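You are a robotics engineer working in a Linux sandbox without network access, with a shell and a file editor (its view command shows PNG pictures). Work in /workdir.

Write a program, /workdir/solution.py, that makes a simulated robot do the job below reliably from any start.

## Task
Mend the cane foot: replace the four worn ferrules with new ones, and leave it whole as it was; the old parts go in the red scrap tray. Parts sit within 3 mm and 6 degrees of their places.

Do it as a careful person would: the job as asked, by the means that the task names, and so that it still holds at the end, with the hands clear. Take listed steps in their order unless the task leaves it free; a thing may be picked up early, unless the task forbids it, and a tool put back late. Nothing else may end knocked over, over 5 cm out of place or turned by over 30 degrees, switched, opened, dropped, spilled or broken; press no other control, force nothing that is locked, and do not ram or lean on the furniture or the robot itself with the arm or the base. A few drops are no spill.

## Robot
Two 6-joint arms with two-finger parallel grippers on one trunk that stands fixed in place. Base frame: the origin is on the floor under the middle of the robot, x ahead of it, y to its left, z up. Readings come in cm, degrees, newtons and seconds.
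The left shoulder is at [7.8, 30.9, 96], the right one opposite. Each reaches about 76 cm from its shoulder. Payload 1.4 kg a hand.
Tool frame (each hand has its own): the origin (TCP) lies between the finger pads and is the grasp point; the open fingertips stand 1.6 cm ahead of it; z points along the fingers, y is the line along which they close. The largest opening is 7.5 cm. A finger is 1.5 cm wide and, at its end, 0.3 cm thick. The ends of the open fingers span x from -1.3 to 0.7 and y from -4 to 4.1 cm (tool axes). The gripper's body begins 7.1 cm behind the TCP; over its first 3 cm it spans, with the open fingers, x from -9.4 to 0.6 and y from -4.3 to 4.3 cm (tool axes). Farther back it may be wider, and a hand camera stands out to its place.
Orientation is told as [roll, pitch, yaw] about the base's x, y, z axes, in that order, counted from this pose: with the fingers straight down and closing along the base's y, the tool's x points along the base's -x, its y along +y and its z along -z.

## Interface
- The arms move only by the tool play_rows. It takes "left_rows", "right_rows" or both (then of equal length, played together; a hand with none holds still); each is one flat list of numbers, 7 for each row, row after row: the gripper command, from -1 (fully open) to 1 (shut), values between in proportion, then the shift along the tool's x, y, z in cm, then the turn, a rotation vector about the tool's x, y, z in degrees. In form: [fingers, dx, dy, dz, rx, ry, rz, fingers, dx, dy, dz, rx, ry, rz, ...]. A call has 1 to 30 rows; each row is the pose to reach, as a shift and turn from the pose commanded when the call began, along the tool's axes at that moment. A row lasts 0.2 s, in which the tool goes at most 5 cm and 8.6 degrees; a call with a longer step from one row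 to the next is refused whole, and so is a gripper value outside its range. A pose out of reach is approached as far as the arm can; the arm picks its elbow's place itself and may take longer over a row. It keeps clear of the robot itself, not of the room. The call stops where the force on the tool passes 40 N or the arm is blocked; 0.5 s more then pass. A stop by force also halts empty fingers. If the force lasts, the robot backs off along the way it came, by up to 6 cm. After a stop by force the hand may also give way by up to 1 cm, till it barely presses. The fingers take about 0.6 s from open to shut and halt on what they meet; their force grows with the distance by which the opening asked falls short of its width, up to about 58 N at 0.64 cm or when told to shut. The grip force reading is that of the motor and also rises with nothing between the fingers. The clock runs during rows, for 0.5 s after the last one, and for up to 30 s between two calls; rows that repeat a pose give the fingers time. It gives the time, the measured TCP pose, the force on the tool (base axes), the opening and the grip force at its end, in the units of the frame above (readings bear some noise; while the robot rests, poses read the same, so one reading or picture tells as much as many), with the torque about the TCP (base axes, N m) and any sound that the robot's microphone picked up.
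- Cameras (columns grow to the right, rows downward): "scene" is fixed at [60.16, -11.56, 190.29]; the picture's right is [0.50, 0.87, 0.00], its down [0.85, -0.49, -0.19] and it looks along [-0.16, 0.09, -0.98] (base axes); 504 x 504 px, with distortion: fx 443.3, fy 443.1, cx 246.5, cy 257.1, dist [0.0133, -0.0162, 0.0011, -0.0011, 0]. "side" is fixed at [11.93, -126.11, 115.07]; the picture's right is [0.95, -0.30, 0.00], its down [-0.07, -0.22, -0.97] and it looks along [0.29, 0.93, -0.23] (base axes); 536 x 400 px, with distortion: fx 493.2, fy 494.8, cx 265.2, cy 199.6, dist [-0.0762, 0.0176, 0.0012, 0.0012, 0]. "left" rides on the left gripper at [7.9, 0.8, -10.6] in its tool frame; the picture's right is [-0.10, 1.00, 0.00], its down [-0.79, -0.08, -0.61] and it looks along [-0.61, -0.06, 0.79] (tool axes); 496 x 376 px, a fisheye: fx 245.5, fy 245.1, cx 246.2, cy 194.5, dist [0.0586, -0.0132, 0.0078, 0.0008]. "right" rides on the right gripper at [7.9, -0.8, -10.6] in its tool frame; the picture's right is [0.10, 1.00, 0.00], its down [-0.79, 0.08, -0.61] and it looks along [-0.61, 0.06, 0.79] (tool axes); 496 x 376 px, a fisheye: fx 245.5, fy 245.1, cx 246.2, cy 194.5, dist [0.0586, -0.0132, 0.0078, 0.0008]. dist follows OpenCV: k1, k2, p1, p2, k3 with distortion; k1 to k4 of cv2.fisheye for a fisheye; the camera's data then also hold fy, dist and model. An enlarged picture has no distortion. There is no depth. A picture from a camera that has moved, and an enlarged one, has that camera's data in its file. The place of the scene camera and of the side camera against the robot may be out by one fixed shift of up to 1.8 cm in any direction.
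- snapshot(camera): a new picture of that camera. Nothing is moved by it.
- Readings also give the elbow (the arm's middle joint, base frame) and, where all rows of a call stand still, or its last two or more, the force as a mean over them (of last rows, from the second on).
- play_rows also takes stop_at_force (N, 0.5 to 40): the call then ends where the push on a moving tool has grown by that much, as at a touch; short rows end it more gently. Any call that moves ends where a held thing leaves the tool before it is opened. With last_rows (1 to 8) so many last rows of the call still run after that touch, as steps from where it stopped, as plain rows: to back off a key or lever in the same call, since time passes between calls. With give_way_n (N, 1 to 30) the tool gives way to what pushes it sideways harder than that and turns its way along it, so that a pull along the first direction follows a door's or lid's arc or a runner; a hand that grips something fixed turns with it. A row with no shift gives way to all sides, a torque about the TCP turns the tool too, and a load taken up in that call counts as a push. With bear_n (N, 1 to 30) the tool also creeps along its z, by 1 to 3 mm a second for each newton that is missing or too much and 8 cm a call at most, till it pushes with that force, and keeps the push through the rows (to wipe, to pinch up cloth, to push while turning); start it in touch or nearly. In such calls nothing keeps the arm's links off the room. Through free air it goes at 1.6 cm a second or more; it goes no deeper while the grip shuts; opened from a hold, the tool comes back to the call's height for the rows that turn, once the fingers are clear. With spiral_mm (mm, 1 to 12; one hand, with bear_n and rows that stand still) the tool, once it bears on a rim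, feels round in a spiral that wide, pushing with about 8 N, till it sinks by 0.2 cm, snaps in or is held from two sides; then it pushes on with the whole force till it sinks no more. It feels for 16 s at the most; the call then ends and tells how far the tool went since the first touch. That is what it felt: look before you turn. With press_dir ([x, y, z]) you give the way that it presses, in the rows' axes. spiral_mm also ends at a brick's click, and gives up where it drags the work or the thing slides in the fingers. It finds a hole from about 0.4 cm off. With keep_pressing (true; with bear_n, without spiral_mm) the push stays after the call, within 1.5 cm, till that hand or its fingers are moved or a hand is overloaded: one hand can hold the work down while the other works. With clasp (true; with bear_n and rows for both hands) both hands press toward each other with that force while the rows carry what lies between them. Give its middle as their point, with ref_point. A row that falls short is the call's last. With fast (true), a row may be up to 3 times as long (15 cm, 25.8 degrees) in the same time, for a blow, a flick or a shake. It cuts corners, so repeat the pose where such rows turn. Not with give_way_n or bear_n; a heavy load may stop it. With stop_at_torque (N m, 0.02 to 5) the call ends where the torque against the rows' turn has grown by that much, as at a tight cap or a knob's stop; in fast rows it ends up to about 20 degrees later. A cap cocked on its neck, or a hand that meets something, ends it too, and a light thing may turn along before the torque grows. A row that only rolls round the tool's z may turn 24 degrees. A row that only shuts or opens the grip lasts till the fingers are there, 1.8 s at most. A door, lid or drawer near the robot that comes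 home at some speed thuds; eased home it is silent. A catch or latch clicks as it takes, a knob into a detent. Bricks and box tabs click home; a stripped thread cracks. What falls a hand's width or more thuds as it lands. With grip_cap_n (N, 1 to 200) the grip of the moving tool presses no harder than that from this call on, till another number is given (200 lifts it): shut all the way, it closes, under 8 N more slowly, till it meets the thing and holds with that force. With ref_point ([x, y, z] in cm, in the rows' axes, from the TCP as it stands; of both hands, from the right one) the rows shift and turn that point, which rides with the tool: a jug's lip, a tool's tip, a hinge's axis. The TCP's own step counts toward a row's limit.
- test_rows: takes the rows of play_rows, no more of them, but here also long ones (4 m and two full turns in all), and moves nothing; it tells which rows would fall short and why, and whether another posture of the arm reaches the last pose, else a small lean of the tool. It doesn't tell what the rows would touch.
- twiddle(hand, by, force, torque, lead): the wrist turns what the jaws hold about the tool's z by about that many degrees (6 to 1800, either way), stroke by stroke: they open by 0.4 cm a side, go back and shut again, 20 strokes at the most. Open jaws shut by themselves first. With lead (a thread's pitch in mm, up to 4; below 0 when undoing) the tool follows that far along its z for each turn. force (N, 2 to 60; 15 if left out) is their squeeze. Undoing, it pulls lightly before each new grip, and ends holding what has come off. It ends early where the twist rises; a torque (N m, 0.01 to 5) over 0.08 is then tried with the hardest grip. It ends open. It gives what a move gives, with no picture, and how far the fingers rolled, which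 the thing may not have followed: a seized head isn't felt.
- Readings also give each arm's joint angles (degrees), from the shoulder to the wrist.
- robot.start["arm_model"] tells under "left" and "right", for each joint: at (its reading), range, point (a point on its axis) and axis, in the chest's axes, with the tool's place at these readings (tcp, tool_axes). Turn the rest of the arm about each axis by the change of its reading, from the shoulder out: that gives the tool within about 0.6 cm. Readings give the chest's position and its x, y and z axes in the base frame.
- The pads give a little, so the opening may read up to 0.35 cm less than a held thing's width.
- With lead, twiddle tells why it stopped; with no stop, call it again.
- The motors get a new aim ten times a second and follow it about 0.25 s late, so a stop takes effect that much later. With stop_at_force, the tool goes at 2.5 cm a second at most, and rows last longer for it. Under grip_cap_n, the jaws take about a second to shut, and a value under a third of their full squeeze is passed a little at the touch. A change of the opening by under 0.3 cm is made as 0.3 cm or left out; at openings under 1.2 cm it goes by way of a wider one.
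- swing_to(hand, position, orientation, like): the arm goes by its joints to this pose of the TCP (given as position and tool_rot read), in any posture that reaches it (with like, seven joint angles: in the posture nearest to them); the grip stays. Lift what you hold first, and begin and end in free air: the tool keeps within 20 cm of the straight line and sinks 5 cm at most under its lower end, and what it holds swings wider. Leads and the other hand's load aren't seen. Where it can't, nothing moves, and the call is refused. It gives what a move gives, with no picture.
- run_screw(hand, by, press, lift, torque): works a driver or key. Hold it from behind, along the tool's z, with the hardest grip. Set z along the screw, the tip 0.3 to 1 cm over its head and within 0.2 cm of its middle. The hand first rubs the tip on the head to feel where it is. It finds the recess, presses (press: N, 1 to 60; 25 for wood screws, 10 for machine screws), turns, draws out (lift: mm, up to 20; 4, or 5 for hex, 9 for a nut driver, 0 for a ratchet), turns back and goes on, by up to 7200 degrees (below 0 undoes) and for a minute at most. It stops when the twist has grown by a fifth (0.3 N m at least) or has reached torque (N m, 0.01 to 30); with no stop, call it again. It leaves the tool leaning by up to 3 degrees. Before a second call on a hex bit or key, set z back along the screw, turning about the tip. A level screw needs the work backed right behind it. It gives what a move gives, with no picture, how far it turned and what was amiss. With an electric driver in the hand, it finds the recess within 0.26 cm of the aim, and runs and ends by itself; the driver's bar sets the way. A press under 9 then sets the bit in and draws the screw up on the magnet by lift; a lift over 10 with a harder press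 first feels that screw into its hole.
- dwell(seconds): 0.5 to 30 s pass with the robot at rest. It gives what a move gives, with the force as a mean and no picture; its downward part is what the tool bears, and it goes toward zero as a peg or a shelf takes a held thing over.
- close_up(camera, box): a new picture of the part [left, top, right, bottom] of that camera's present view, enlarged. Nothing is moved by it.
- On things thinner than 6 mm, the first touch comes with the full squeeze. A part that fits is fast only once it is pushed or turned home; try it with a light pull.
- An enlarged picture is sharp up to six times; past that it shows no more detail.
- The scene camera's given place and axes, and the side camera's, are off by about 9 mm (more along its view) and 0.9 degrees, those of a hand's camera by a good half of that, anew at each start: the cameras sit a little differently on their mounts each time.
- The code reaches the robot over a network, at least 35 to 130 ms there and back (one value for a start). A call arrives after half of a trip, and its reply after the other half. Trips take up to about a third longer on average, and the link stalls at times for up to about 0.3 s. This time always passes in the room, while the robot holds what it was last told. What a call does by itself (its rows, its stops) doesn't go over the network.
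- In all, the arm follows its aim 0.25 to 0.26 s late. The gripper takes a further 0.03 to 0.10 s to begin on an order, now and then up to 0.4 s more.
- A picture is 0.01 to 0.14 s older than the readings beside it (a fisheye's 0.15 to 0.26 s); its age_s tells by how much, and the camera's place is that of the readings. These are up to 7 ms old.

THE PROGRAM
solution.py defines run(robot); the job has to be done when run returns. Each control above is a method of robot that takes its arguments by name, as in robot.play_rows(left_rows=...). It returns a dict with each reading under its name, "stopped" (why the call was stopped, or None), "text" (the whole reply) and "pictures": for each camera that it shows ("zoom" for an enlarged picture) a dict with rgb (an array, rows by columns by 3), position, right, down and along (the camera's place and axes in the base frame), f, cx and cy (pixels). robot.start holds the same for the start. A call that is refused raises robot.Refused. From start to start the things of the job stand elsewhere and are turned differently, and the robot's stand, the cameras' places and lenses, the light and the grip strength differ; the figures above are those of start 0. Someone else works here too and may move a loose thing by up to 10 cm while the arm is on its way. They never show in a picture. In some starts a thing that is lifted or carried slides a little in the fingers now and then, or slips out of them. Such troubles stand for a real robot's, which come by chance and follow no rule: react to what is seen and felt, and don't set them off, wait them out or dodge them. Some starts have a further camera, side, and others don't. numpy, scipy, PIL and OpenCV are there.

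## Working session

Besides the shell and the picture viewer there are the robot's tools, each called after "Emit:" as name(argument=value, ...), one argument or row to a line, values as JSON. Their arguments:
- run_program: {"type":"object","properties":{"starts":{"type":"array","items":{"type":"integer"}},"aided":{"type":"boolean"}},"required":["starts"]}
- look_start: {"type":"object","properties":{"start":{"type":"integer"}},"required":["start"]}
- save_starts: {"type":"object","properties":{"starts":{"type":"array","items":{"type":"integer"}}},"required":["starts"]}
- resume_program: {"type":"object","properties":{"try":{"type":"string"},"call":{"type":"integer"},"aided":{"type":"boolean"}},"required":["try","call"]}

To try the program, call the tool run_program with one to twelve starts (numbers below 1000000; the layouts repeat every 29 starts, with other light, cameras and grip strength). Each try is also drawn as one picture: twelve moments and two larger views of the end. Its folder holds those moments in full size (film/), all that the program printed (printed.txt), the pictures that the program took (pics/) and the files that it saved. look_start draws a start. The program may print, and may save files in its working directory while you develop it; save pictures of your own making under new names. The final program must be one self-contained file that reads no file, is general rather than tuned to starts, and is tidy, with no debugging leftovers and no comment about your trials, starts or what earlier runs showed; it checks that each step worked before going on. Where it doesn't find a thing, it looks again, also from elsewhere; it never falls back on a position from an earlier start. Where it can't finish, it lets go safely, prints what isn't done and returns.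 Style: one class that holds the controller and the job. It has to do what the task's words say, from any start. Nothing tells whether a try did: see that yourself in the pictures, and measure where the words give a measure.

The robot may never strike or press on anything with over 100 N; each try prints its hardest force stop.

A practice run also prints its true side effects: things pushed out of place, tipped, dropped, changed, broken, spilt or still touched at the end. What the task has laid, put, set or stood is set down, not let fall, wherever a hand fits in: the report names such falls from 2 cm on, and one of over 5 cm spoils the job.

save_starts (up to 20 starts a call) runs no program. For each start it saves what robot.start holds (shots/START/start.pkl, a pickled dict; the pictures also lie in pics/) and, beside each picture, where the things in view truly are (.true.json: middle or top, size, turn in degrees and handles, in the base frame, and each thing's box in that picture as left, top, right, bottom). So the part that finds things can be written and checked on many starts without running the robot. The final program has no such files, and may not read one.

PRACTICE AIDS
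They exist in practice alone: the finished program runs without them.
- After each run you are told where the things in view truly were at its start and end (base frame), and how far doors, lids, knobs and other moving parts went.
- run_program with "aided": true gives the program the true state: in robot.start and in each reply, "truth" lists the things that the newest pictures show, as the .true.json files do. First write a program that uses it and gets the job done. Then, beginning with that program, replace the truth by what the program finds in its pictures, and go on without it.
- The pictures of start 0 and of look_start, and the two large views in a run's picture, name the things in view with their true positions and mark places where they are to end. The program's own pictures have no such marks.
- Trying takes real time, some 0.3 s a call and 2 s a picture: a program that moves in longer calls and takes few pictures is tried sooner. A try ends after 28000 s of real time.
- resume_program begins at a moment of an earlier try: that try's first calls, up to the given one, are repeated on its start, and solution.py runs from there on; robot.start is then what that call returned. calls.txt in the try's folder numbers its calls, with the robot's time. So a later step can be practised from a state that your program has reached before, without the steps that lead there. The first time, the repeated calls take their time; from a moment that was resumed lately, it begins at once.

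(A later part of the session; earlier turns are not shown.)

```bash
cd /workdir && sed -n 1,450p src/e_job.py
```

```text
from d_plan import *


# ---------------------------------------------------------------- what the hand cameras see

# A finger's outline (x, distance out from the pad, z): along the curved edge, over the tip, up the back.
FINGER_EDGE = np.array([(-4.43, 0, -3.8), (-3.04, 0, -1.7), (-1.64, 0, 0.4), (-0.51, 0, 1.6), (0.55, 0, 1.49),
                        (0.55, 0.27, 1.48), (0.7, 0.43, -0.5), (0.7, 0.92, -2.2), (0.7, 1.64, -3.8)])
FINGER_ROOT = np.array([(0.7, 3.7, -7), (0.7, 0, -7), (-9, 0, -5.7)])
FERRULE_OUTLINE = solid_outline(FERRULE)
ROD_OUTLINE = joined_outline(solid_outline(ROD, 90, floor=-3.0), solid_outline(([(0.72, 0.0)],), 50))


def fit_loose(view, pos, spread, shade):
    """A ferrule at rest near pos. An outline hardly tells a tilt, so lying flat or standing is preferred to leaning."""
    flat = frame_along(ferrule_axis(rad(np.arange(0, 360, 20)), LYING))
    leaning = frame_along(ferrule_axis(*grid(rad(np.arange(0, 360, 30)), rad([60, 105]))))
    kinds = ((flat, [2, 2, 8], 0.05), (frame_along(np.array([UP, -UP])), [2, 2, 0.01], 0.05), (leaning, [6, 6, 8], 0))
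    fits = [(fit_outline(view, FERRULE_OUTLINE, pos, rots, spread, rad(lean), shade), bonus) for rots, lean, bonus in kinds]
    return max(fits, key=lambda pair: pair[0].rank + pair[1])[0]


def fit_seated(view, pos, spread, shade):
    """A ferrule on a leg."""
    return fit_outline(view, FERRULE_OUTLINE, pos, [np.eye(3)], spread, rad([2.5, 2.5, 0.01]), shade)


def fit_rod(view, top, spread):
    """The top of a bare leg. The gap between two legs has a like outline, but not one colour all the way down."""
    def patchiness(pos, rot):
        across = np.outer(np.linspace(-0.6, 0.6, 7), unit(np.cross(pos - view.pos, rot[:, 2])))
        pixels = project(view, pos + across - np.linspace(0.9, 2.8, 8)[:, None, None] * rot[:, 2])
        pixels = pixels[np.all(in_picture(view, pixels) & (sample(view.hidden, pixels) < 0.5), axis=1)]
        return 2 * max(sample(tones(view.rgb), pixels).std(axis=0).mean() - 0.08, 0) if len(pixels) > 2 else 0

    return fit_outline(view, ROD_OUTLINE, top, [np.eye(3)], spread, rad([2.5, 2.5, 0.01]), "other",
                       tries=8 if spread > 0.5 else 3, flaw=patchiness)


def fit_held(view, hold, width):
    """A new ferrule in the fingers. It may have slid or swung, and is squeezed oval unless it is at a leg's top."""
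    pos, rot = view.tool
    oval = np.diag([1, np.interp(width, [2.75, 2.94, 3.08], [0.91, 0.94, 1.0]), 1])
    best = None
    for slide, pivot in ((0, 0), (1.2, 0), (0, -20), (0, 20), (0, -40), (0, 40)):
        swing = turn([0, rad(pivot), 0])
        place = pos + rot @ (PINCH + swing @ (hold.pos - PINCH)) - slide * UP
        fit = fit_outline(view, FERRULE_OUTLINE, place, [rot @ oval @ frame_along(swing @ hold.axis)],
                          [0.35, 0.2, 0.35], rad([1, 5, 1]), "black", frame=rot)
        if best is None or fit.score > best.score + 0.05:
            best = fit
        if best.score > 0.72:
            break
    return best


def calibrate_lens(picture, pos, rot, opening):
    """The hand camera's pose in the tool frame: as given, and as the fingers in its picture show it to be."""
    lens = view_of(picture)
    lens.pos, lens.rot = (lens.pos - pos) @ rot, rot.T @ lens.rot
    given = lens.pos, lens.rot
    finger = FINGER_EDGE + [0, opening / 2, 0]
    fit = fit_outline(lens, line_outline([finger, finger[::-1] * [1, -1, 1]]), np.zeros(3), [np.eye(3)],
                      0.4, rad(0.5), "black")
    if fit.score > 0.35:
        lens.pos, lens.rot = (lens.pos - fit.pos) @ fit.rot, fit.rot.T @ lens.rot
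    return given, lens


def cover_hull(view, corners):
    """Marks a convex thing as hiding what lies behind it."""
    edges = np.linspace(corners[:, None], corners[None], 6).reshape(-1, 3)
    cv2.fillConvexPoly(view.hidden, cv2.convexHull(np.clip(project(view, edges), -9999, 9999).astype(np.int32)), 1.0)


def arm_shadow(view, arm, joints):
    """The pixels of a fixed camera that an arm would cover."""
    centres, radii = arm_balls(arm, joints, arm.opening, arm.hold)
    sizes = view.f[0] * (radii + 1) / np.maximum((centres - view.pos) @ view.rot[:, 2], 5)
    covered = np.zeros_like(view.hidden)
    for (u, v), size in zip(np.clip(project(view, centres), -9999, 9999), sizes):
        cv2.circle(covered, (int(u), int(v)), int(size), 1.0, -1)
    return covered


def nearby(pos, things, reach):
    """How many of the things lie within reach of a place, as seen from above."""
    return sum(np.linalg.norm((thing.pos - pos)[:2]) < reach for thing in things)


def mouth_offset(ferrule, rod):
    """How far a ferrule's mouth is above a leg's top, and how far beside it."""
    offset = ferrule.pos - 2 * ferrule.axis - rod.pos
    gap = offset @ rod.axis
    return gap, np.linalg.norm(offset - gap * rod.axis)


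class CaneMender:
    """Leads both arms and does the job with them. A step that goes wrong raises RuntimeError and is taken anew."""

    def __init__(self, robot):
        self.robot = robot
        self.reading = robot.start
        self.told = ""                      # the whole reply to the last move, with what was heard
        self.chest = np.array(robot.start["chest position"], float)
        self.arms = [self.wake(hand) for hand in HANDS]
        self.views = {name: view_of(picture) for name, picture in robot.start["pictures"].items()}
        self.scene_shift = np.zeros(3)      # how far the scene camera is from its given place
        self.table = self.chest[2] - 22     # a usual working height, until the cane foot is measured
        self.tabletop, self.paper = table_regions(self.views["scene"], self.table)
        self.fitter = self.helper = self.cane = self.tray = self.board = None
        self.legs, self.loose = [], []      # loose: the ferrules on the table or in the tray
        self.missed = []                    # where a hand has reached for a ferrule in vain, and how it was turned
        self.scrapped = 0
        self.survey_due = self.recovery_due = False

    def wake(self, hand):
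        arm = arm_geometry(self.robot.start, hand)
        pos, rot = read_pose(self.robot.start, hand)
        arm.name, arm.opening, arm.hold, arm.parked = hand, FULL_OPENING, None, False
        arm.aim = arm.joints = inverse(arm, pos, rot)[0]
        arm.sag, arm.way, arm.friction = np.zeros(6), np.zeros(6), FRICTION.copy()
        arm.tray_failures = 0               # how often the arm has found no way into the tray
        arm.mount, arm.lens = calibrate_lens(self.robot.start["pictures"][hand], pos, rot, self.width(arm))
        return arm

    # ------------------------------------------------------------ moving

    def pose(self, arm):
        return read_pose(self.reading, arm.name)

    def width(self, arm):
        return self.reading[arm.name + "_gripper_width"]

    def send(self, arm, aims, **options):
        """Plays one row for each commanded posture. Tells why they were stopped, if they were."""
        fingers = float(np.clip(1 - 2 * arm.opening / FULL_OPENING, -1, 1))
        for first in range(0, len(aims), 30):
            here, frame = forward(arm, arm.aim)
            pos, rot = forward(arm, aims[first:first + 30])
            rows = np.c_[np.full(len(pos), fingers), (pos - here) @ frame, np.degrees(turn_vector(frame.T @ rot))]
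            self.reading = self.robot.play_rows(**{arm.name + "_rows": rows.ravel().tolist()}, **options)
            arm.joints, arm.aim = inverse(arm, *self.pose(arm))[0], aims[first:first + 30][-1]
            self.told, stopped = self.reading["text"], self.reading["stopped"]
            if stopped:
                self.stay(arm)
                return stopped
        return None

    def stay(self, arm):
        """Commands the pose that the arm has now. Rows count from the command, so after a stop it is set anew."""
        arm.aim, arm.way = arm.joints + arm.sag, np.zeros(6)
        pos, rot = forward(arm, arm.aim)
        angles = Rotation.from_matrix(rot @ FINGERS_DOWN).as_euler("xyz", degrees=True)
        with suppress(self.robot.Refused):
            self.reading = self.robot.swing_to(hand=arm.name, position=pos.tolist(), orientation=angles.tolist(),
                                               like=list(self.reading[arm.name + "_joint angles"]))
            arm.joints = inverse(arm, *self.pose(arm))[0]
            self.told += self.reading["text"]

    def follow(self, arm, stretches, pace=1.0, touch=False, **options):
        """Leads the arm through stretches of postures, commanding ahead of them by what the joints will trail.

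        Where no touch is expected, the trailing is learnt from where the arm comes to rest, and a stop is an error."""
        before, aims = arm.joints, [arm.aim]
        for stretch in stretches:
            path = [aims[-1]]
            for joints in stretch:
                if joints is not before:
                    arm.way = np.clip(arm.way + (joints - before) / rad(0.1), -1, 1)
                path.append(np.clip(joints + arm.sag + arm.friction * arm.way, *arm.limits + rad([[2], [-2]])))
                before = joints
            aims += list(paced(arm, np.array(path), pace))
        arm.parked = False
        stopped = self.send(arm, np.array(aims[1:] + aims[-1:]), **options)
        if touch:
            return
        if stopped:
            raise RuntimeError(f"the {arm.name} arm was {stopped}")
        if np.linalg.norm(self.pose(arm)[0] - forward(arm, before)[0]) > 3 or np.abs(before - arm.joints).max() > rad(7):
            arm.sag = np.zeros(6)
            self.stay(arm)
            raise RuntimeError(f"something holds the {arm.name} arm back")
        miss = np.clip(before - arm.joints, -rad(1.5), rad(1.5))
        arm.sag = np.clip(arm.sag + 0.45 * miss, -rad(4), rad(4))
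        arm.friction = np.clip(arm.friction + 0.15 * miss * arm.way, 0.3 * FRICTION, 3 * FRICTION)

    def move(self, arm, pos, rot=None, **how):
        """Takes the tool straight to a pose nearby."""
        here, frame = self.pose(arm)
        parts = np.linspace(0, 1, 7)[1:, None]
        rots = turn(parts * turn_vector((frame if rot is None else rot) @ frame.T)) @ frame
        self.follow(arm, [inverse(arm, here + parts * (pos - here), rots)[0]], **how)

    def lift(self, arm, height=HOVER):
        pos, _ = self.pose(arm)
        self.move(arm, pos + height * UP, pace=0.6)

    def grip(self, arm, opening, force=200):
        arm.opening = opening
        self.send(arm, np.array([arm.aim] * 2), grip_cap_n=force)

    def bear(self, arm, joints, *forces, **how):
        """From a posture at which the tool is held fast, pulls up with each force in turn (below zero: pushes)."""
        self.follow(arm, [[joints + strain(arm, joints, force * UP)] for force in forces], touch=True, **how)

    def tugs(self, arm, joints, way):
        """Pulls up (way 1) or pushes down (way -1) on what the hand has seized, harder after each yield.

        Soft joints must be commanded far past the posture for a high force. In plain rows the robot allows that
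        only for a moment, so the last tugs are made under its own force control."""
        for force in (28, 36):
            self.bear(arm, joints, way * force, way * force, 16 if way > 0 else -3)
            yield
        for force in (28, 40):
            direction = way * UP @ forward(arm, arm.aim)[1]
            self.bear(arm, joints, *[way * force] * 5, bear_n=30, press_dir=direction.tolist())
            self.stay(arm)
            yield

    def travel(self, arm, goal):
        """Takes the arm to a posture, round whatever is in the way."""
        other = self.arms[arm is self.arms[0]]
        room = self.room()
        centres, radii = (part[-24::2] for part in arm_balls(other, other.joints, other.opening))
        room.blocks += [block(centre, [0, 0, 0], rounding=radius + 3) for centre, radius in zip(centres, radii)]
        stretches = route(room, arm, goal)
        if stretches is None:
            raise RuntimeError(f"no free way for the {arm.name} arm")
        self.follow(arm, [stretch[1:] for stretch in stretches], pace=0.6 if arm.hold else 1.0)

    def hover(self, arm, pos, rot, height=HOVER):
        """Brings the tool over a pose, with the other arm out of the way."""
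        for other in self.arms:
            if other is not arm and not other.parked:
                self.park(other)
        self.travel(arm, inverse(arm, pos + height * UP, rot)[0])

    def sink_to(self, arm, pos, rot):
        """Comes to a pose from above, every joint always from the same side, so that it then sinks straight on."""
        goal, above = inverse(arm, np.array([pos, pos + UP]), np.array([rot, rot]))[0]
        side = np.where(np.abs(above - goal) > rad(0.1), np.sign(above - goal), 1)
        back = goal + side * np.maximum(np.abs(above - goal), rad(0.6))
        self.follow(arm, [[back], [goal]], pace=0.3)

    def park(self, arm, wanted=None):
        """Draws an arm in, where it hides the least of the wanted places from the scene camera."""
        view = self.views["scene"]
        pixels = project(view, np.dstack([PLAN_XY, np.full(PLAN_XY.shape[:2], self.table)])[::6, ::6])
        wanted = self.work_area() if wanted is None else wanted
        outward = np.sign(arm.base[1] - self.chest[1])
        postures = [np.r_[outward * rad(bearing), TUCKED] for bearing in (30, 45, 15, 0, -20, -40)]
        costs = [np.sum(sample(arm_shadow(view, arm, joints), pixels) * wanted[::6, ::6]) + 3 * k
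                 for k, joints in enumerate(postures)]
        goal = postures[int(np.argmin(costs))]
        if np.abs(goal - arm.joints).max() > rad(5):
            self.travel(arm, goal)
        arm.parked = True

    # ------------------------------------------------------------ looking

    def look(self, camera, point=None, radius=None):
        """A view in the base frame; with a point, an enlarged one of the ball around it."""
        arm = next((arm for arm in self.arms if arm.name == camera), None)
        if point is None:
            view = view_of(self.robot.snapshot(camera=camera)["pictures"][camera])
        else:
            wide = self.views[camera] if arm is None else arm.lens
            if arm is not None:
                pos, rot = self.pose(arm)
                point = (point - pos) @ rot
            size = np.array(wide.rgb.shape[1::-1])
            half = np.clip(wide.f[0] * radius / np.linalg.norm(point - wide.pos), size[0] / 12, size.min() / 2 - 1)
            middle = np.clip(project(wide, point), half, size - half)
            box = [int(edge) for edge in np.r_[middle - half, middle + half]]
            view = view_of(self.robot.close_up(camera=camera, box=box)["pictures"]["zoom"])
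        view.camera = camera
        if arm is None:
            view.pos = view.pos + self.scene_shift
            for each in self.arms:
                view.hidden = np.maximum(view.hidden, arm_shadow(view, each, each.joints))
            if point is None:
                self.views[camera] = view
            return view
        rot = view.rot @ arm.mount[1].T
        pos = view.pos - rot @ arm.mount[0]
        view.pos, view.rot, view.tool = pos + rot @ arm.lens.pos, rot @ arm.lens.rot, (pos, rot)
        finger = np.vstack([FINGER_EDGE, FINGER_ROOT]) + [0, self.width(arm) / 2, 0]
        for corners in (finger, finger * [1, -1, 1], np.c_[tuple(grid([-9.4, 0.7], [-6, 6], [-7, -10]))]):
            cover_hull(view, pos + corners @ rot.T)
        return view

    def work_area(self):
        near = np.min([np.linalg.norm(PLAN_XY - arm.base[:2], axis=2) for arm in self.arms], axis=0) < 72
        return (near & (self.paper < 0)) * np.where(self.tabletop > 0, 1.0, 0.3 * (self.tabletop > -25))

    def scene_views(self):
        """Pictures of the scene camera, the arms each time uncovering what they hid before."""
        wanted = self.work_area()
        for _ in range(3):
            for arm in self.arms:
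                self.park(arm, wanted)
            view = self.look("scene")
            yield view
            wanted = wanted * np.where(plan_of(view, self.table, view.hidden) > 0.5, 5, 0.2)

    def hand_views(self):
        """Pictures of the hand cameras from above the table."""
        for arm in self.arms:
            for bearing in rad([-40, 0, 40]):
                pos, rot = arm.base + 36 * heading(bearing) + (self.table + 26) * UP, tool_rotation(bearing, 0.1)
                if plan_value(self.tabletop, pos[None])[0] > -15:
                    self.hover(arm, pos, rot, 0)
                    yield self.look(arm.name)

    def find_cane(self):
        for view in self.scene_views():
            tops, _ = guess_cane(view, self.table + FOOT_HEIGHT)
            zoom = self.look("scene", tops.mean(axis=0), 14)
            fits = [fit_outline(zoom, FERRULE_OUTLINE, top - 2 * UP, [np.eye(3)], [0.4, 0.4, 0.3], 0.005, "grey", tries=2)
                    for top in tops]
            good = np.array([fit.score for fit in fits]) > 0.4
            if good.sum() >= 3:
                break
        else:
            raise RuntimeError("the cane foot is not to be seen")
        seen = on_level(zoom, project(zoom, [fit.pos + 1.5 * UP for fit in fits]), tops[0, 2] - 0.5)[good] @ [1, 1j, 0]
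        stretch, middle = np.polyfit(LEG_PLACES[good] @ [1, 1j, 0], seen, 1)
        middle = zoom.pos + ([middle.real, middle.imag, tops[0, 2] - 0.5] - zoom.pos) / abs(stretch)
        self.table = middle[2] + 0.5 - FOOT_HEIGHT
        self.cane = Record(pos=np.r_[middle[:2], self.table], rot=turn(np.angle(stretch) * UP))
        self.fitter, self.helper = sorted(self.arms, key=lambda arm: np.linalg.norm(arm.base - self.cane.pos))
        self.legs = [Record(pos=self.cane.pos + self.cane.rot @ place + (FOOT_HEIGHT - 2) * UP, state="worn")
                     for place in LEG_PLACES]
        self.legs.sort(key=lambda leg: np.linalg.norm(leg.pos - self.fitter.base))
        self.tabletop, self.paper = table_regions(view, self.table)

    def register(self):
        """Finds how far the scene camera is off, by looking at a ferrule from close by."""
        leg = self.legs[0]
        pos, rot, _ = self.leg_grasp(leg)
        expected = leg.pos
        for height, spread in ((9.0, 1.8), (HOVER, 0.8)):
            self.hover(self.fitter, pos + expected - leg.pos, rot, height)
            seen = fit_seated(self.look(self.fitter.name, expected, 2.8 + 2 * spread), expected, spread, "grey")
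            if seen.score < 0.4:
                raise RuntimeError("the hand camera doesn't see the ferrule that the scene camera shows")
            expected = seen.pos
        shift = expected - leg.pos
        self.scene_shift, self.table = self.scene_shift + shift, self.table + shift[2]
        for thing in (self.cane, self.views["scene"], *self.legs):
            thing.pos = thing.pos + shift
        for leg in self.legs:
            leg.seat = leg.pos              # where the hand camera sees the middle of a seated ferrule
        self.map_table(self.views["scene"])

    def map_table(self, view, anew=True):
        """Notes where the table's top, the peg board and the tray are. A further view only adds to that."""
        if anew:
            self.tabletop, self.paper = table_regions(view, self.table)
        board = find_board(view, self.table, self.tabletop > 4)
        if self.board is None or board.score > (0.9 if anew else 1) * self.board.score:
            self.board = board
        tray = find_tray(view, self.table, self.tabletop > -15)
        if tray.share > 0.5 and (anew or self.tray is None):
            for ferrule in filter(self.in_tray, self.loose):
                ferrule.pos = ferrule.pos + tray.pos - self.tray.pos
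            self.tray = tray

    def in_tray(self, ferrule):
        return self.tray is not None and bool(depth_in_tray(self.tray, ferrule.pos) > 0.5)

    def survey(self):
        """Finds the tray and all ferrules that are not on a leg or in a hand."""
        found = []
        for k, view in enumerate(chain(self.scene_views(), self.hand_views())):
            if view.camera == "scene":
                self.map_table(view, anew=k == 0)
            self.add_ferrules(view, found, first=k == 0)
            if self.tray is not None and not self.lacking(found):
                break
        if self.tray is None:
            raise RuntimeError("the scrap tray is not to be seen")
        hidden = [old for old in self.loose if old.worn and self.in_tray(old) and not nearby(old.pos, found, 2.8)]
        self.loose, self.survey_due = found + hidden[:max(self.scrapped - sum(map(self.in_tray, found)), 0)], False

    def lacking(self, loose):
        """The kinds (worn or not) of which a ferrule is neither among these nor on a leg, in a hand or in the tray."""
        things = [ferrule for ferrule in loose if self.misses(ferrule) < 2] + [arm.hold for arm in self.arms if arm.hold]
        new = sum(not thing.worn for thing in things) + sum(leg.state in ("loose", "done") for leg in self.legs)
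        worn = sum(thing.worn for thing in things) + sum(leg.state == "worn" for leg in self.legs)
        worn += max(self.scrapped - sum(thing.worn and self.in_tray(thing) for thing in loose), 0)
        return [kind for kind, count in ((False, new), (True, worn)) if count < 4]

    def misses(self, ferrule):
        return nearby(ferrule.pos, self.missed, 2.2)

    def add_ferrules(self, view, found, first):
        """Takes a closer look at each spot that may be a loose ferrule. Later views only add what is lacking."""
        spots = rubber_spots(plan_of(view, self.table + 1.5)) * np.sqrt(self.work_area())
        spots *= plan_of(view, self.table + 1.5, view.hidden) < 0.5
        zoom, apart = None, 2.2 if view.camera == "scene" else 5.0
        for x, y, strength in peaks(spots, 24, 2.5):
            spot = np.array([x, y, self.table + 1.5])
            if strength < (0.16 if self.lacking(found) else 0.35 if first else np.inf):
                break
            if self.on_cane(view, spot) or nearby(spot, found, apart):
                continue
            if zoom is None or not in_picture(zoom, project(zoom, spot + 3.5 * heading(np.arange(6)))).all():
                zoom = self.look(view.camera, spot, 9)
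            fit = fit_loose(zoom, spot, [0.5, 0.5, 0.4], "grey")
            pos, worn = self.at_rest(zoom, fit), looks_worn(zoom, fit)
            if fit.score > 0.72 and not nearby(pos, found, apart) and (first or worn in self.lacking(found)):
                found.append(Record(pos=pos, axis=fit.axis, worn=worn))

    def on_cane(self, view, spot):
        """Whether what shows at this spot is a part of the cane foot or its clamp."""
        ray = np.linspace(spot, spot + (view.pos - spot) * FOOT_HEIGHT / (view.pos - spot)[2], 12)
        return any(distance_to(part, ray).min() < 0 for part in self.cane_blocks())

    def at_rest(self, view, ferrule):
        """The place on a ferrule's line of sight at which it rests on the table or the peg board."""
        ends = ferrule.pos + np.outer([-1.6, 1.6], ferrule.axis)
        inside = np.abs((ends - self.board.pos) @ turn(self.board.yaw * UP))[:, :2].max(axis=1) < BOARD_HALF - 0.4
        height = self.table + resting_height(ferrule.axis) + BOARD_HEIGHT * inside.all()
        return on_level(view, project(view, ferrule.pos), height)

    # ------------------------------------------------------------ what is in the way

    def cane_blocks(self, without=()):
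        blocks = [block(self.cane.pos + 2 * UP, [6.2, 6.2, 2.2], self.cane.rot)]
        for leg in self.legs:
            bend = np.r_[leg.pos[:2], self.table + 5.6]
            blocks.append(bar(self.cane.pos + 4.6 * UP, bend, 1.0))
            if not any(leg is other for other in without):
                blocks.append(bar(bend, leg.pos, 1.0) if leg.state == "bare" else bar(bend + 2 * UP, leg.pos + UP, 1.7))
        return blocks

    def room(self, without=()):
        """Everything that a hand has to keep clear of, but for the things it is after."""
        blocks = [block(self.chest + [3, 0, -7], [11, 38, 3]), bar(self.chest - 60 * UP, self.chest + 70 * UP, 8)]
        if self.cane:
            blocks += self.cane_blocks(without)
        if self.tray:
            rot = turn(self.tray.yaw * UP)
            for side in ([1, 0], [-1, 0], [0, 1], [0, -1]):
                middle = self.tray.pos + rot @ np.r_[side * TRAY_HALF, TRAY_HEIGHT / 2]
                blocks.append(block(middle, np.r_[np.abs(side[::-1]) * TRAY_HALF, TRAY_HEIGHT / 2], rot))
        if self.board:
            rot = turn(self.board.yaw * UP)
```

```bash
cd /workdir && sed -n 451,881p src/e_job.py
```

```text
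            blocks.append(block(self.board.pos, [BOARD_HALF, BOARD_HALF, BOARD_HEIGHT], rot, soft=True))
            blocks += [block(self.board.pos + rot @ peg, [0, 0, 2.1], rounding=0.8, soft=True) for peg in PEG_PLACES]
        blocks += [bar(other.pos - 0.8 * other.axis, other.pos + other.axis, 1.6, soft=True)
                   for other in self.loose if not any(other is thing for thing in without)]
        return Record(table=self.table, tabletop=self.tabletop, paper=self.paper, blocks=blocks)

    # ------------------------------------------------------------ taking the worn ferrules off

    def leg_grasp(self, leg):
        """The tool's pose and hold for a ferrule on a leg: nearly upright, where the arm is stiffest along the leg."""
        slopes = rad(np.arange(0, 46, 3))
        holds = [hold_across(slope, HEAD, pinch=np.array([-0.4, 0, -0.1])) for slope in slopes]
        costs, pos, rot = best_poses(self.room([leg]), self.fitter, holds, leg.pos[None], UP[None], rises=(0, 3, 6))
        best = int(np.argmin(costs[:, 0] + 12 * (slopes - rad(12)) ** 2))
        if not np.isfinite(costs[best, 0]):
            raise RuntimeError("a leg is out of reach")
        return pos[best, 0], rot[best, 0], holds[best]

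    def take_hold(self, arm, hold, seen, rot, force):
        """Goes down round a ferrule that the hand camera has just seen, and shuts the fingers on it."""
        pos = seen.pos - rot @ hold.pos
        arm.opening = hold.width + 1.6
        for _ in range(3):
            self.sink_to(arm, pos + 3 * UP, rot)
            miss = np.linalg.norm(self.pose(arm)[0] - pos - 3 * UP)
            if miss < 0.3:
                break
        if miss > 1.0:
            raise RuntimeError(f"the {arm.name} hand doesn't get over a ferrule")
        self.move(arm, pos, rot, pace=0.25, touch=True)
        self.grip(arm, 0, force)
        if self.width(arm) > hold.width + 0.1:
            self.grip(arm, 0, force)
        if not 1.9 < self.width(arm) < hold.width + 0.3:
            raise RuntimeError(f"the {arm.name} hand shut on {self.width(arm):.1f} cm, which is no ferrule")

    def seize(self, leg):
        """Takes a firm hold of the ferrule on a leg. A leg that turns out to have none is noted as bare."""
        arm = self.fitter
        pos, rot, hold = self.leg_grasp(leg)
        arm.opening, hold.worn, hold.offered = FULL_OPENING, leg.state == "worn", None
        self.hover(arm, pos, rot)
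        view = self.look(arm.name, leg.seat, 4.4)
        seen = fit_seated(view, leg.seat, 0.8, "grey" if hold.worn else "black")
        if seen.score < 0.5:
            if fit_rod(view, leg.seat + ROD_TOP * UP, 0.8).score > max(seen.score, 0.45):
                leg.state = "bare"
            raise RuntimeError("no ferrule is to be seen on a leg")
        if hold.worn:
            leg.seat = seen.pos
        self.take_hold(arm, hold, seen, turn_between(UP, seen.axis) @ rot, FIRM_GRIP)
        return hold

    def pull_off(self, leg, hold):
        """Pulls the seized ferrule off its leg."""
        arm = self.fitter
        (start, rot), joints = self.pose(arm), arm.joints
        for _ in self.tugs(arm, joints, 1):
            if self.pose(arm)[0][2] - start[2] > 2:
                break
        else:
            self.bear(arm, joints, 0)
            raise RuntimeError("a ferrule doesn't come off its leg")
        self.move(arm, start + max(6, self.pose(arm)[0][2] - start[2]) * UP, rot, touch=True)
        self.check_hold(arm)
        arm.hold, leg.state = hold, "bare"

    def scrap(self, arm):
        """Sets the worn ferrule in the hand down on a free part of the tray's floor."""
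        floor = np.c_[tuple(grid(np.linspace(-6.5, 6.5, 14), np.linspace(-4, 4, 9), [0.4]))]
        pose = self.resting_pose(arm, self.tray.pos + floor @ turn(self.tray.yaw * UP).T, np.zeros(len(floor)))
        if pose is None:
            arm.tray_failures += 1
            self.lay_down(arm, None)
            return
        self.hover(arm, *pose, 6)
        if not arm.hold.offered and tray_has_moved(self.look("scene"), self.tray):
            arm.hold.offered = self.tray
            self.survey()
            return
        self.set_down(arm, *pose)
        self.scrapped += 1

    def resting_pose(self, arm, spots, spot_costs):
        """The best tool pose for setting the ferrule in the hand down on one of the spots, whichever way up.

        Where the hand doesn't fit in, it may let go a finger's width above the ground."""
        rng, count = np.random.default_rng(0), 60000
        spot, drop = rng.integers(len(spots), size=count), rng.choice([0, 0, 0.6, 1.2], count)
        rot = tool_rotation(*rad([rng.uniform(-180, 180, count), rng.uniform(0, 66, count), rng.normal(0, 6, count)]))
        places = spots[spot] + np.outer(drop + resting_height(rot @ arm.hold.axis), UP)
        pos = places - rot @ arm.hold.pos
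        some = np.flatnonzero(inverse(arm, pos, rot)[1] > rad(4))[:6000]
        costs, places, pos, rot = (spot_costs[spot] + 1.5 * drop)[some], places[some], pos[some], rot[some]
        costs += pose_costs(self.room(), arm, pos, rot, arm.hold.width + 1.0, rises=(0, 3, 6))
        here, frame = self.pose(arm)
        costs += np.linalg.norm(rot - frame, axis=(1, 2)) + 0.02 * np.linalg.norm(pos - here, axis=1)
        for other in self.loose:
            costs += 2 * np.maximum(5 - np.linalg.norm(places - other.pos, axis=1), 0) ** 2
        return (pos[np.argmin(costs)], rot[np.argmin(costs)]) if np.isfinite(costs).any() else None

    def set_down(self, arm, pos, rot):
        hold = arm.hold
        self.move(arm, pos - 0.2 * UP, rot, pace=0.5, touch=True)
        self.check_hold(arm)
        self.grip(arm, hold.width + 1.0)
        arm.hold = None
        self.loose.append(Record(pos=pos + rot @ hold.pos, axis=rot @ hold.axis, worn=hold.worn))
        self.lift(arm, 6)

    def check_hold(self, arm):
        if self.width(arm) < 1.5:
            raise RuntimeError(f"a ferrule has slipped out of the {arm.name} hand")

    # ------------------------------------------------------------ bringing the new ferrules

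    def fitting_poses(self, leg, holds):
        """For each hold: the cost and the tool's pose for putting a ferrule on a leg with both in side view."""
        room = self.room([leg])
        for other in self.legs:
            if other is not leg:
                in_line = leg.pos + 14 * unit(leg.pos - other.pos)
                room.blocks.append(bar(in_line - 3 * UP, in_line + 6 * UP, 1.0, soft=True))
        costs, pos, rot = best_poses(room, self.fitter, holds, leg.pos[None], UP[None], rises=(0, 3, 5.5))
        tilts = np.arcsin(-rot[:, 0, 2, 0])
        usable = np.array([abs(hold.axis[1]) < 0.3 and place_held(hold)[0] > 0.2 for hold in holds]) & (tilts > rad(38))
        return np.where(usable, costs[:, 0] + 2 * np.maximum(tilts - rad(50), 0), np.inf), pos[:, 0], rot[:, 0]

    def finishing_costs(self, arm, holds, leg):
        """For each hold, what it costs the arm to bring a ferrule to the leg; with no leg, to the tray."""
        if leg is None:
            return np.full(len(holds), 9 * arm.tray_failures + max(np.linalg.norm((self.tray.pos - arm.base)[:2]) - 70, 0))
        return self.fitting_poses(leg, holds)[0] if arm is self.fitter else np.full(len(holds), np.inf)

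    def way_stations(self, origin, leg, ferrule=None):
        """Free places to lay a ferrule down, each with an axis and the cost of its way from origin to its goal."""
        room = self.room([ferrule])
        spots = np.dstack([PLAN_XY, np.full(PLAN_XY.shape[:2], self.table + 1.4)])
        space = np.min([distance_to(obstacle, spots) for obstacle in room.blocks] + [self.tabletop, -self.paper], axis=0)
        reaches = [np.linalg.norm(PLAN_XY - arm.base[:2], axis=2) for arm in (self.fitter, self.helper)]
        bother = (0.1 * np.maximum(8 - space, 0) ** 2 + 0.02 * np.linalg.norm(spots - (leg or self.tray).pos, axis=2)
                  + 0.01 * np.maximum(np.min(reaches, axis=0) - 44, 0) ** 2 + 0.1 * np.maximum(12 - self.tabletop, 0))
        bother[(space < 4) | (reaches[0] > 58)] = 9
        shared, own = bother + 0.05 * np.maximum(reaches[1] - 54, 0) ** 2, np.where(reaches[1] > 56, bother, 9)
        spots = np.vstack([peaks(-shared, 8, 5), peaks(-own, 8, 5)])
        spots = spots[spots[:, 2] > -8]
        if not len(spots):
            raise RuntimeError("no room to lay a ferrule down")
        spot, way = grid(np.arange(len(spots)), rad(np.arange(0, 360, 20)))
        axes, holds = ferrule_axis(way, LYING), NECK_HOLDS[::2]
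        places = np.c_[spots[spot, :2], self.table + resting_height(axes)]
        handling = np.array([best_poses(room, arm, holds, places, axes, rises=(0, HOVER))[0] for arm in self.arms])
        finishing = np.array([self.finishing_costs(arm, holds, leg) for arm in self.arms])
        onward = np.min(handling + finishing[..., None], axis=(0, 1), initial=30) - spots[spot, 2]
        for _ in range(2):
            relayed = handling + RELAY + np.min(handling + onward, axis=2, keepdims=True)
            onward = np.minimum(onward, relayed.min(axis=(0, 1)) - spots[spot, 2])
        to_cane = np.linalg.norm((np.linspace(origin, places, 12) - self.cane.pos)[..., :2], axis=2).min(axis=0)
        onward += 0.02 * np.linalg.norm(places - origin, axis=1) + 2 * (to_cane < 11)
        # A ferrule that can't be laid flat is let go tilted, and sinks onto its side.
        best = np.argsort(onward.reshape(len(spots), -1))[:, :3] + np.flatnonzero(way == 0)[:, None]
        tilted, tilt = grid(best.ravel(), rad([100, 115]))
        station, tilt = np.r_[np.arange(len(spot)), tilted], np.r_[np.full(len(spot), LYING), tilt]
        axes = ferrule_axis(way[station], tilt)
        return np.c_[places[station, :2], self.table + resting_height(axes)], axes, onward[station] + 10 * (tilt - LYING)

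    def plan_pick(self, ferrule, leg):
        """The arm, hold and tool rotation for a loose ferrule that make the rest of its way the easiest."""
        room, options, stations = self.room([ferrule]), [], None
        for arm in (self.fitter, self.helper):
            costs, _, rot = best_poses(room, arm, HOLDS, ferrule.pos[None], ferrule.axis[None])
            costs = costs[:, 0] + [hold.cost for hold in HOLDS]
            for miss in self.missed:
                costs += 3 * nearby(ferrule.pos, [miss], 2.2) * (np.linalg.norm(rot[:, 0] - miss.rot, axis=(1, 2)) < 0.6)
            possible = np.flatnonzero(costs < costs.min() + 6)
            if not len(possible):
                continue
            holds = [HOLDS[k] for k in possible]
            stations = stations or self.way_stations(ferrule.pos, leg, ferrule)
            laying = best_poses(room, arm, holds, *stations[:2], rises=(0, HOVER))[0]
            onward = np.minimum(self.finishing_costs(arm, holds, leg), RELAY + np.min(laying + stations[2], axis=1))
            options += [(costs[k] + rest, arm, HOLDS[k], rot[k, 0]) for k, rest in zip(possible, onward)]
        if not any(np.isfinite(option[0]) for option in options):
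            raise RuntimeError("no way to pick up a ferrule")
        return min(options, key=lambda option: option[0])[1:]

    def sight_loose(self, arm, ferrule):
        """A loose ferrule's pose as the hand camera sees it; if it isn't at its place, it is looked for around there."""
        for spread, clear in ((1.0, 0.45), (2.5, 0.65)):
            view = self.look(arm.name, ferrule.pos, 3 + 2.5 * spread)
            seen = fit_loose(view, ferrule.pos, [spread, spread, 0.7], "grey" if ferrule.worn else "black")
            if seen.score > clear:
                return seen
        raise RuntimeError("a ferrule is not where it was seen")

    def fetch(self, ferrule, leg):
        """Picks a loose ferrule up. If it lies otherwise than thought, the grasp is planned anew."""
        miss = Record(pos=ferrule.pos, rot=np.zeros((3, 3)))
        self.missed.append(miss)            # until the ferrule is in the hand
        for _ in range(3):
            arm, hold, rot = self.plan_pick(ferrule, leg)
            arm.opening = FULL_OPENING
            self.hover(arm, ferrule.pos - rot @ hold.pos, rot)
            seen = self.sight_loose(arm, ferrule)
            aimed = turn_between(ferrule.axis, seen.axis) @ rot
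            if (np.linalg.norm(seen.pos - ferrule.pos) < 2.5 and angle_between(seen.axis, ferrule.axis) < rad(14)
                    and inverse(arm, seen.pos - aimed @ hold.pos, aimed)[1] > rad(2)):
                break
            ground = np.clip(seen.pos[2] - resting_height(seen.axis), self.table, self.table + BOARD_HEIGHT)
            ferrule.axis, ferrule.pos = seen.axis, np.r_[seen.pos[:2], ground + resting_height(seen.axis)]
        else:
            miss.rot = rot
            raise RuntimeError("the hand camera can't tell how a ferrule lies")
        miss.pos, miss.rot = ferrule.pos, rot
        self.take_hold(arm, hold, seen, aimed, LIGHT_GRIP)
        self.missed.pop()
        arm.hold = Record(**vars(hold), worn=ferrule.worn, offered=None)
        self.loose = [other for other in self.loose if other is not ferrule]
        self.lift(arm)
        self.check_hold(arm)

    def lay_down(self, arm, leg):
        """Lays the ferrule in the hand on the table, so that it can next be taken for the leg, or for the tray."""
        places, axes, onward = self.way_stations(self.pose(arm)[0], leg)
        costs, pos, rot = best_poses(self.room(), arm, [arm.hold], places, axes)
        best = int(np.argmin(costs[0] + onward))
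        pose = pos[0, best], rot[0, best]
        if not np.isfinite(costs[0, best]):
            pose = self.resting_pose(arm, places * [1, 1, 0] + self.table * UP, onward)
        if pose is None:
            raise RuntimeError("no way to lay a ferrule down")
        self.hover(arm, *pose, 3)
        self.set_down(arm, *pose)
        self.survey_due |= bool(abs(self.loose[-1].axis[2] - np.cos(LYING)) > 0.1)

    # ------------------------------------------------------------ putting the new ferrules on

    def sight_held(self, leg_top, spread):
        """A view of the ferrule in the fitter's hand and of the leg's top, and that ferrule's pose. Updates the hold."""
        arm, hold = self.fitter, self.fitter.hold
        self.check_hold(arm)
        pos, rot = self.pose(arm)
        ends = np.array([pos + rot @ hold.pos + 1.5 * UP, leg_top - 2.2 * UP])
        view = self.look(arm.name, ends.mean(axis=0), np.linalg.norm(ends[0] - ends[1]) / 2 + spread)
        held = fit_held(view, hold, self.width(arm))
        if held.score < 0.5:
            raise RuntimeError("the ferrule in the hand is not to be seen")
        pos, rot = view.tool
        hold.pos, hold.axis = (held.pos - pos) @ rot, held.axis @ rot
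        cover_hull(view, held.pos + np.vstack([r * heading(np.arange(12) * np.pi / 6) + s * UP
                                               for r, s in ((1.3, -2.05), (1.7, 2))]) @ held.rot.T)
        return view, held

    def put_on(self, leg, pos, rot):
        """Lines the ferrule's mouth up with the leg by sight, slides it on and lets go."""
        arm = self.fitter
        arm.hold.offered = leg
        top, axes, spread = leg.seat + ROD_TOP * UP, [UP], 0.8
        self.hover(arm, pos + leg.seat - leg.pos, rot, ROD_TOP + 5.3)
        leg.state = "loose"                 # should the ferrule get away from here on, it may end on the leg
        for attempt in range(16):
            view, held = self.sight_held(top, spread)
            rod = fit_rod(view, top, spread)
            if rod.score < 0.5:
                if spread > 0.5:
                    raise RuntimeError("the bare leg is not to be seen")
                self.lift(arm, 2)
                spread = 0.8
                continue
            axes.append(rod.axis)
            top, rod.axis, spread = rod.pos, unit(np.median(axes, axis=0)), 0.25
            gap, aside = mouth_offset(held, rod)
            if 0 < gap < 1.1 and aside < 0.15 + 0.01 * attempt and angle_between(held.axis, rod.axis) < rad(5):
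                if self.slide_on(held, rod):
                    break
                self.move(arm, self.pose(arm)[0] + 2 * UP, pace=0.4, touch=True)
                continue
            if gap < 0.1:
                self.move(arm, self.pose(arm)[0] + (1.0 - gap) * UP, touch=True)
            askew = angle_between(rot @ arm.hold.axis, rod.axis)
            rot = turn_between(rot @ arm.hold.axis, rod.axis) @ rot
            along, off = place_held(arm.hold)
            if rot[2, 2] > -np.cos(rad(78)) or along > 2.5 or off > 0.9:
                raise RuntimeError("a ferrule has shifted in the fingers")
            height = 2.6 + min(7 * max(askew - rad(3), 0), 2)
            self.sink_to(arm, top + height * rod.axis - rot @ arm.hold.pos, rot)
        else:
            raise RuntimeError("a ferrule doesn't go onto its leg")
        self.grip(arm, 5.0)
        arm.hold = None
        self.lift(arm, 4)

    def slide_on(self, held, rod):
        """Lowers the ferrule's mouth onto the leg and works it down in small circles. Tells whether it went on."""
        arm, quarters = self.fitter, np.arange(9)
        pos, rot = self.pose(arm)
        ahead = unit(rot[:, 2] * [1, 1, 0])
        circles = -0.15 * ahead - 0.35 * turn(np.outer(quarters * np.pi / 2, -UP)) @ ahead
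        way = np.vstack([circles - np.outer(0.2 + 0.15 * quarters, UP), -0.1 * ahead - 1.5 * UP])
        start = pos - (mouth_offset(held, rod)[0] + 0.3) * UP
        self.move(arm, start, rot, pace=0.2, touch=True)
        for _ in range(3):
            self.follow(arm, [[inverse(arm, place, rot)[0]] for place in start + way], pace=0.4, touch=True)
            held = self.sight_held(rod.pos, 0.25)[1]
            gap, aside = mouth_offset(held, rod)
            if gap < -0.9 and aside < 0.5:
                return True
            if gap > -0.15 or aside > 0.4:
                break
            pos, rot = self.pose(arm)
            start = pos + (2 + place_held(arm.hold)[0]) * (rod.axis - held.axis)
        return False

    def press_home(self, leg):
        """Takes the ferrule anew from above and pushes it home. If no snap is heard, tries it with a light pull."""
        arm, hold = self.fitter, self.seize(leg)
        self.bear(arm, arm.joints, -8, pace=0.3)
        joints = arm.joints
        if not any("heard: snap" in self.told for _ in self.tugs(arm, joints, -1)):
            self.bear(arm, joints + arm.sag, 10, 10, pace=0.3)
            pos, rot = self.pose(arm)
            if (pos + rot @ hold.pos - leg.seat)[2] > 1.3:
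                self.pull_off(leg, hold)
                raise RuntimeError("a new ferrule doesn't hold on its leg")
            self.bear(arm, joints, -3, pace=0.3)
        self.grip(arm, 5.0)
        leg.state = "done"
        self.lift(arm)

    # ------------------------------------------------------------ the job

    def step(self):
        """Does the next thing that is due. Tells whether there was one."""
        def leg_that_is(state):
            return next((leg for leg in self.legs if leg.state == state), None)

        def effort(ferrule):
            return np.linalg.norm(ferrule.pos - self.cane.pos) + 50 * self.misses(ferrule)

        holder = next((arm for arm in self.arms if arm.hold), None)
        strays = [each for each in self.loose if each.worn and not self.in_tray(each) and self.misses(each) < 3]
        spares = [each for each in self.loose if not each.worn]
        leg = leg_that_is("bare")
        if self.recovery_due:
            self.recover()
        elif self.board is None:
            self.find_cane()
            self.register()
        elif holder and holder.hold.worn:
            self.scrap(holder)
            self.survey_due |= not leg_that_is("worn")
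        elif holder:
            self.deliver(holder, leg)
        elif self.survey_due or self.tray is None:
            self.survey()
        elif leg_that_is("worn"):          # those nearest to the tray first, since they stand in the way to it
            leg = min((leg for leg in self.legs if leg.state == "worn"), key=lambda leg: np.linalg.norm(leg.pos - self.tray.pos))
            self.pull_off(leg, self.seize(leg))
        elif strays and min(arm.tray_failures for arm in self.arms) < 2:
            self.fetch(min(strays, key=effort), None)
        elif leg_that_is("loose"):
            self.press_home(leg_that_is("loose"))
            self.survey_due = not (leg and spares)
        elif leg and spares:
            self.fetch(min(spares, key=effort), leg)
        else:
            return False
        return True

    def deliver(self, arm, leg):
        """Puts the new ferrule in the hand on the leg, or else lays it down where it can be taken better."""
        offered, leg = arm.hold.offered, arm.hold.offered or leg or self.legs[0]
        cost, pos, rot = (part[0] for part in self.fitting_poses(leg, [arm.hold]))
        if arm is self.fitter and leg.state == "bare" and np.isfinite(cost) and not offered:
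            self.put_on(leg, pos, rot)
            return
        self.lay_down(arm, leg)
        if offered:
            leg.state = "bare"

    def recover(self):
        """After a step has gone wrong: frees the hands that hold nothing loose, and has the table looked over."""
        self.recovery_due, self.survey_due = False, bool(self.board)
        for arm in self.arms:
            if not arm.parked:
                self.stay(arm)
            if arm.hold:
                self.send(arm, np.array([arm.aim] * 8))
                arm.hold = arm.hold if self.width(arm) > 1.5 else None
            if not arm.hold and arm.opening < 3:
                self.grip(arm, 5.0)
            pos, _ = self.pose(arm)
            if pos[2] < self.table + FOOT_HEIGHT + 4 and not arm.parked:
                self.move(arm, pos + 4 * UP, touch=True)

    def withdraw(self):
        """Sets down whatever is still held and draws both arms in."""
        for arm in self.arms:
            if arm.hold:
                self.lay_down(arm, self.legs[0])
        for arm in self.arms:
            self.park(arm)

    def attempt(self, action):
        """What the action returns, or None if it goes wrong."""
        try:
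            return action()
        except (RuntimeError, self.robot.Refused) as mishap:
            print("Trouble:", mishap)
            self.recovery_due = True
            return None

    def run(self):
        mishaps = 0
        for _ in range(120):
            busy = self.attempt(self.step)
            mishaps += busy is None
            if busy is False or mishaps > 14:
                break
        if self.recovery_due:
            self.attempt(self.recover)
        self.attempt(self.withdraw)
        fitted = sum(leg.state == "done" for leg in self.legs)
        if fitted < 4 or self.scrapped < 4:
            print(f"Not done: {4 - fitted} new ferrules are not fitted, {max(4 - self.scrapped, 0)} worn ones not scrapped.")
        else:
            print("Done: four new ferrules are fitted, and the worn ones are in the scrap tray.")


def run(robot):
    CaneMender(robot).run()
```

```bash
cd /workdir && cp -r src /tmp/src_025 && cat dev/t1.py && cat dev/dbg.py && cat dev/tr.sh && ls; ls runs 2>/dev/null | tail -30
```

```text
import sys,pickle
sys.path.insert(0,'src');sys.path.insert(0,'dev')
from e_job import *
from sum import truth
np.set_printoptions(suppress=True,precision=2,linewidth=200)
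def make(n):
    d=pickle.load(open(f'shots/{n}/start.pkl','rb'));T=truth(n)
    class R: start=d
    j=CaneMender(R)
    W=[t for t in T if t['name']=='worn ferrule'];legs=np.array([t['centre'] for t in W],float)
    j.table=74.;j.cane=Record(pos=legs.mean(0)*[1,1,0]+74*UP,rot=turn(rad(W[0]['yaw']+90)*UP))
    j.fitter,j.helper=sorted(j.arms,key=lambda a:np.linalg.norm(a.base-j.cane.pos))
    j.legs=[Record(pos=p,seat=p,state='worn') for p in legs]
    j.legs.sort(key=lambda leg: np.linalg.norm(leg.pos - j.fitter.base))
    t=[t for t in T if t['name']=='red scrap tray'][0];j.tray=Record(pos=np.r_[t['top'][:2],74.],yaw=rad(t['yaw']+90))
    B=[t for t in T if t['name']=='peg board'];j.board=Record(pos=np.r_[B[0]['centre'][:2] if B else (60.5,33),74.],yaw=rad(B[0]['yaw']) if B else 0.,score=1)
    j.tabletop,j.paper=table_regions(j.views['scene'],74.)
    j.loose=[Record(pos=np.array(t['centre'],float),axis=ferrule_axis(1.,rad(t['tilt'])),worn=False) for t in T if t['name']=='new ferrule']
    return j
if __name__=='__main__':
  for n in map(int,sys.argv[1:]):
    j=make(n)
    print(n,'links',j.fitter.links,j.fitter.shoulder,j.fitter.wrist)
    hold=j.leg_grasp(j.legs[0])[2];print('hold',hold.pos,hold.axis)
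    floor = np.c_[tuple(grid(np.linspace(-7.5, 7.5, 11), np.linspace(-5, 5, 7), [0.4]))]
    spots=j.tray.pos + floor @ turn(j.tray.yaw * UP).T
    spot, way, tilt = grid(np.arange(len(spots)), rad(np.arange(-180, 180, 10)), rad(np.arange(0, 76, 5)))
    rot = tool_rotation(way, tilt)
    for arm in j.arms:
      for drop in (0,.7,1.4,2.5,4):
        places = spots[spot] + np.outer(drop + resting_height(rot @ hold.axis), UP)
        pos = places - rot @ hold.pos
        jt,m=inverse(arm,pos,rot)
        costs = pose_costs(j.room(), arm, pos, rot, hold.width + 1.0, rises=(0, 3, 6))
        k=np.argmin(costs)
        ok=m>rad(4)
        g=gaps(j.room(),arm,jt[ok],4.2) if ok.any() else [np.zeros(1)]*3
        print(arm.name,drop,'reach',ok.sum(),'finite',np.isfinite(costs).sum(),'best',costs[k],floor[spot[k]],np.degrees([way[k],tilt[k]]),'maxhard',g[1].max().round(2))
# ---- development logging (not part of the final program)
import time as _time, pickle as _pickle, traceback as _tb
np.set_printoptions(suppress=True, linewidth=200, precision=2)
_LOG = []
_fit = fit_outline
_JOB = []
def _t():
    return _JOB[0].reading.get("t", 0) if _JOB else 0
def fit_outline(view, outline, pos, rots, spread, lean, shade, **k):
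    r = _fit(view, outline, pos, rots, spread, lean, shade, **k)
    kind = "ferrule" if outline is FERRULE_OUTLINE else "rod" if outline is ROD_OUTLINE else "fingers"
    if kind == "ferrule" and len(rots) > 1: return r
    _LOG.append(("fit", getattr(view, "number", -1), kind, dict(pos=pos, rots=np.array(rots), spread=spread, lean=lean, shade=shade, frame=k.get("frame")), vars(r).copy()))
    print(f"      fit#{getattr(view, 'number', -1)} {kind} {r.score:.2f} at {r.pos} d {r.pos - pos} axis {r.axis}")
    return r
_fl = fit_loose
def fit_loose(view, pos, spread, shade):
    r = _fl(view, pos, spread, shade)
    _LOG.append(("fit", view.number, "ferrule", dict(pos=pos, spread=spread, shade=shade), vars(r).copy()))
    print(f"      loose#{view.number} {r.score:.2f} at {r.pos} d {r.pos - pos} axis {r.axis}"); return r
_ft, _wn, _tm = find_tray, looks_worn, tray_has_moved
def find_tray(view, table, area):
    r = _ft(view, table, area); _LOG.append(("tray", getattr(view, "number", -1), table, vars(r).copy()))
    print(f"      tray#{getattr(view, 'number', -1)}", r); return r
def tray_has_moved(view, tray):
    r = _tm(view, tray); print("      tray moved", r); return r
class Logged(CaneMender):
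    def __init__(self, robot):
        self.calls = 0
        super().__init__(robot)
        _JOB[:] = [self]
    def look(self, camera, point=None, radius=None):
        v = super().look(camera, point, radius)
        self.calls += 1
        v.number = self.calls
        d = {k: x for k, x in vars(v).items() if k not in ("slopes", "rgb", "hidden")}
        d["hidden"] = cv2.imencode(".png", v.hidden.astype(np.uint8))[1]
        _LOG.append(("view", self.calls, d, {a.name: a.joints for a in self.arms}, self.reading.get("truth")))
        return v
    def send(self, arm, aims, *more, **how):
        if _t() > 1100: raise TimeoutError("development cap")
        stopped = super().send(arm, aims, *more, **how); ok = not stopped
        self.calls += -(-len(aims) // 30)
        r = self.reading
        _LOG.append(("play", self.calls, arm.name, aims, arm.joints, {k: x for k, x in r.items() if k not in ("pictures", "text")}))
        heard = [l for l in self.told.split("\n") if "sound" in l or "heard" in l or "click" in l or "thud" in l]
        if not ok or heard: print("      STOP" if not ok else "      HEARD", self.calls, stopped, heard)
        return stopped
    def stay(self, arm):
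        super().stay(arm); self.calls += 1
    def follow(self, arm, stretches, pace=1.0, touch=False, **o):
        ok = super().follow(arm, stretches, pace, touch, **o)
        p, R = forward(arm, np.array(stretches[-1][-1])); q, S = self.pose(arm)
        print(f"    {self.calls} t{_t():.0f} {arm.name[0]} at {q} t {np.degrees(np.arcsin(-S[2, 0])):.0f} az {np.degrees(np.arctan2(-S[0, 1], S[1, 1])):.0f} miss {q - p} F {self.reading[arm.name + '_force']} w {self.width(arm)}" + (" touch" if touch else ""))
        return ok
def _wrap(name):
    def method(self, *a, **k):
        t0 = _time.process_time()
        print(f"{name} #{self.calls} t{_t():.0f}", *[x.pos for x in a if hasattr(x, "pos")])
        r = getattr(CaneMender, name)(self, *a, **k)
        if name == "survey": print("   loose", [(f.pos.round(1).tolist(), "worn" if f.worn else "new") for f in self.loose], "tray", self.tray and self.tray.pos, "board", self.board.pos)
        if name == "register": print("   shift", self.scene_shift, "cane", self.cane.pos, "tray", self.tray)
        if name == "plan_pick": print("   ->", r[0].name, "hold", r[1].pos, r[1].axis, f"cpu {_time.process_time() - t0:.1f}")
        return r
    setattr(Logged, name, method)
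for _n in "find_cane register survey seize pull_off scrap fetch plan_pick lay_down put_on press_home recover".split(): _wrap(_n)
def run(robot):
    import io, contextlib, re
    t0 = _time.time()
    buf = io.StringIO()
    with contextlib.redirect_stdout(buf):
        try:
            Logged(robot).run()
        except Exception:
            print(_tb.format_exc())
        print(f"END calls {_JOB[0].calls} t {_t():.0f} cpu {_time.process_time():.0f} wall {_time.time() - t0:.0f}")
    text = buf.getvalue()
    if type(robot).__name__ == "Mock":
        print(text, end="")
    else:
        _pickle.dump(_LOG, open("log.pkl", "wb"))
        open("trace.txt", "w").write(text)
        print("; ".join(l[:70] for l in text.split("\n") if re.match("Trouble|Not done|END|Traceback|.*Error", l))[-420:])
#!/bin/bash
# short story of runs
for r in "$@"; do f=runs/$r/trace.txt; [ -f $f ] || f=runs/$r/printed.txt
echo "== $r"; grep -E "^(pull_off|scrap|fetch|lay_down|put_on|press_home|survey|Trouble|Done|Not done|END)|STOP|HEARD.*(thud|crack)" $f | sed -E 's/^(pull_off|scrap|fetch|lay_down|put_on|press_home|survey) #([0-9]+) t([0-9]+).*/\1#\2/; s/; the commanded pose.*one//; s/^ +//; s/stopped in row [0-9]+ //' | tr '\n' ' ' | sed 's/pull_off/pull/g; s/press_home/press/g; s/lay_down/lay/g'; echo; done
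dev
pics
runs
shots
solution.py
src
start0
016_start1
017_start21
018_start21
019_start21
020_start11
020_start12
020_start15
020_start20
020_start21
020_start24
020_start26
020_start27
020_start3
020_start9
021_start12
022_start12
023_start3
024_start12
025_start10
025_start13
025_start14
025_start15
025_start17
025_start19
025_start22
025_start23
025_start5
025_start6
025_start7
025_start8
```

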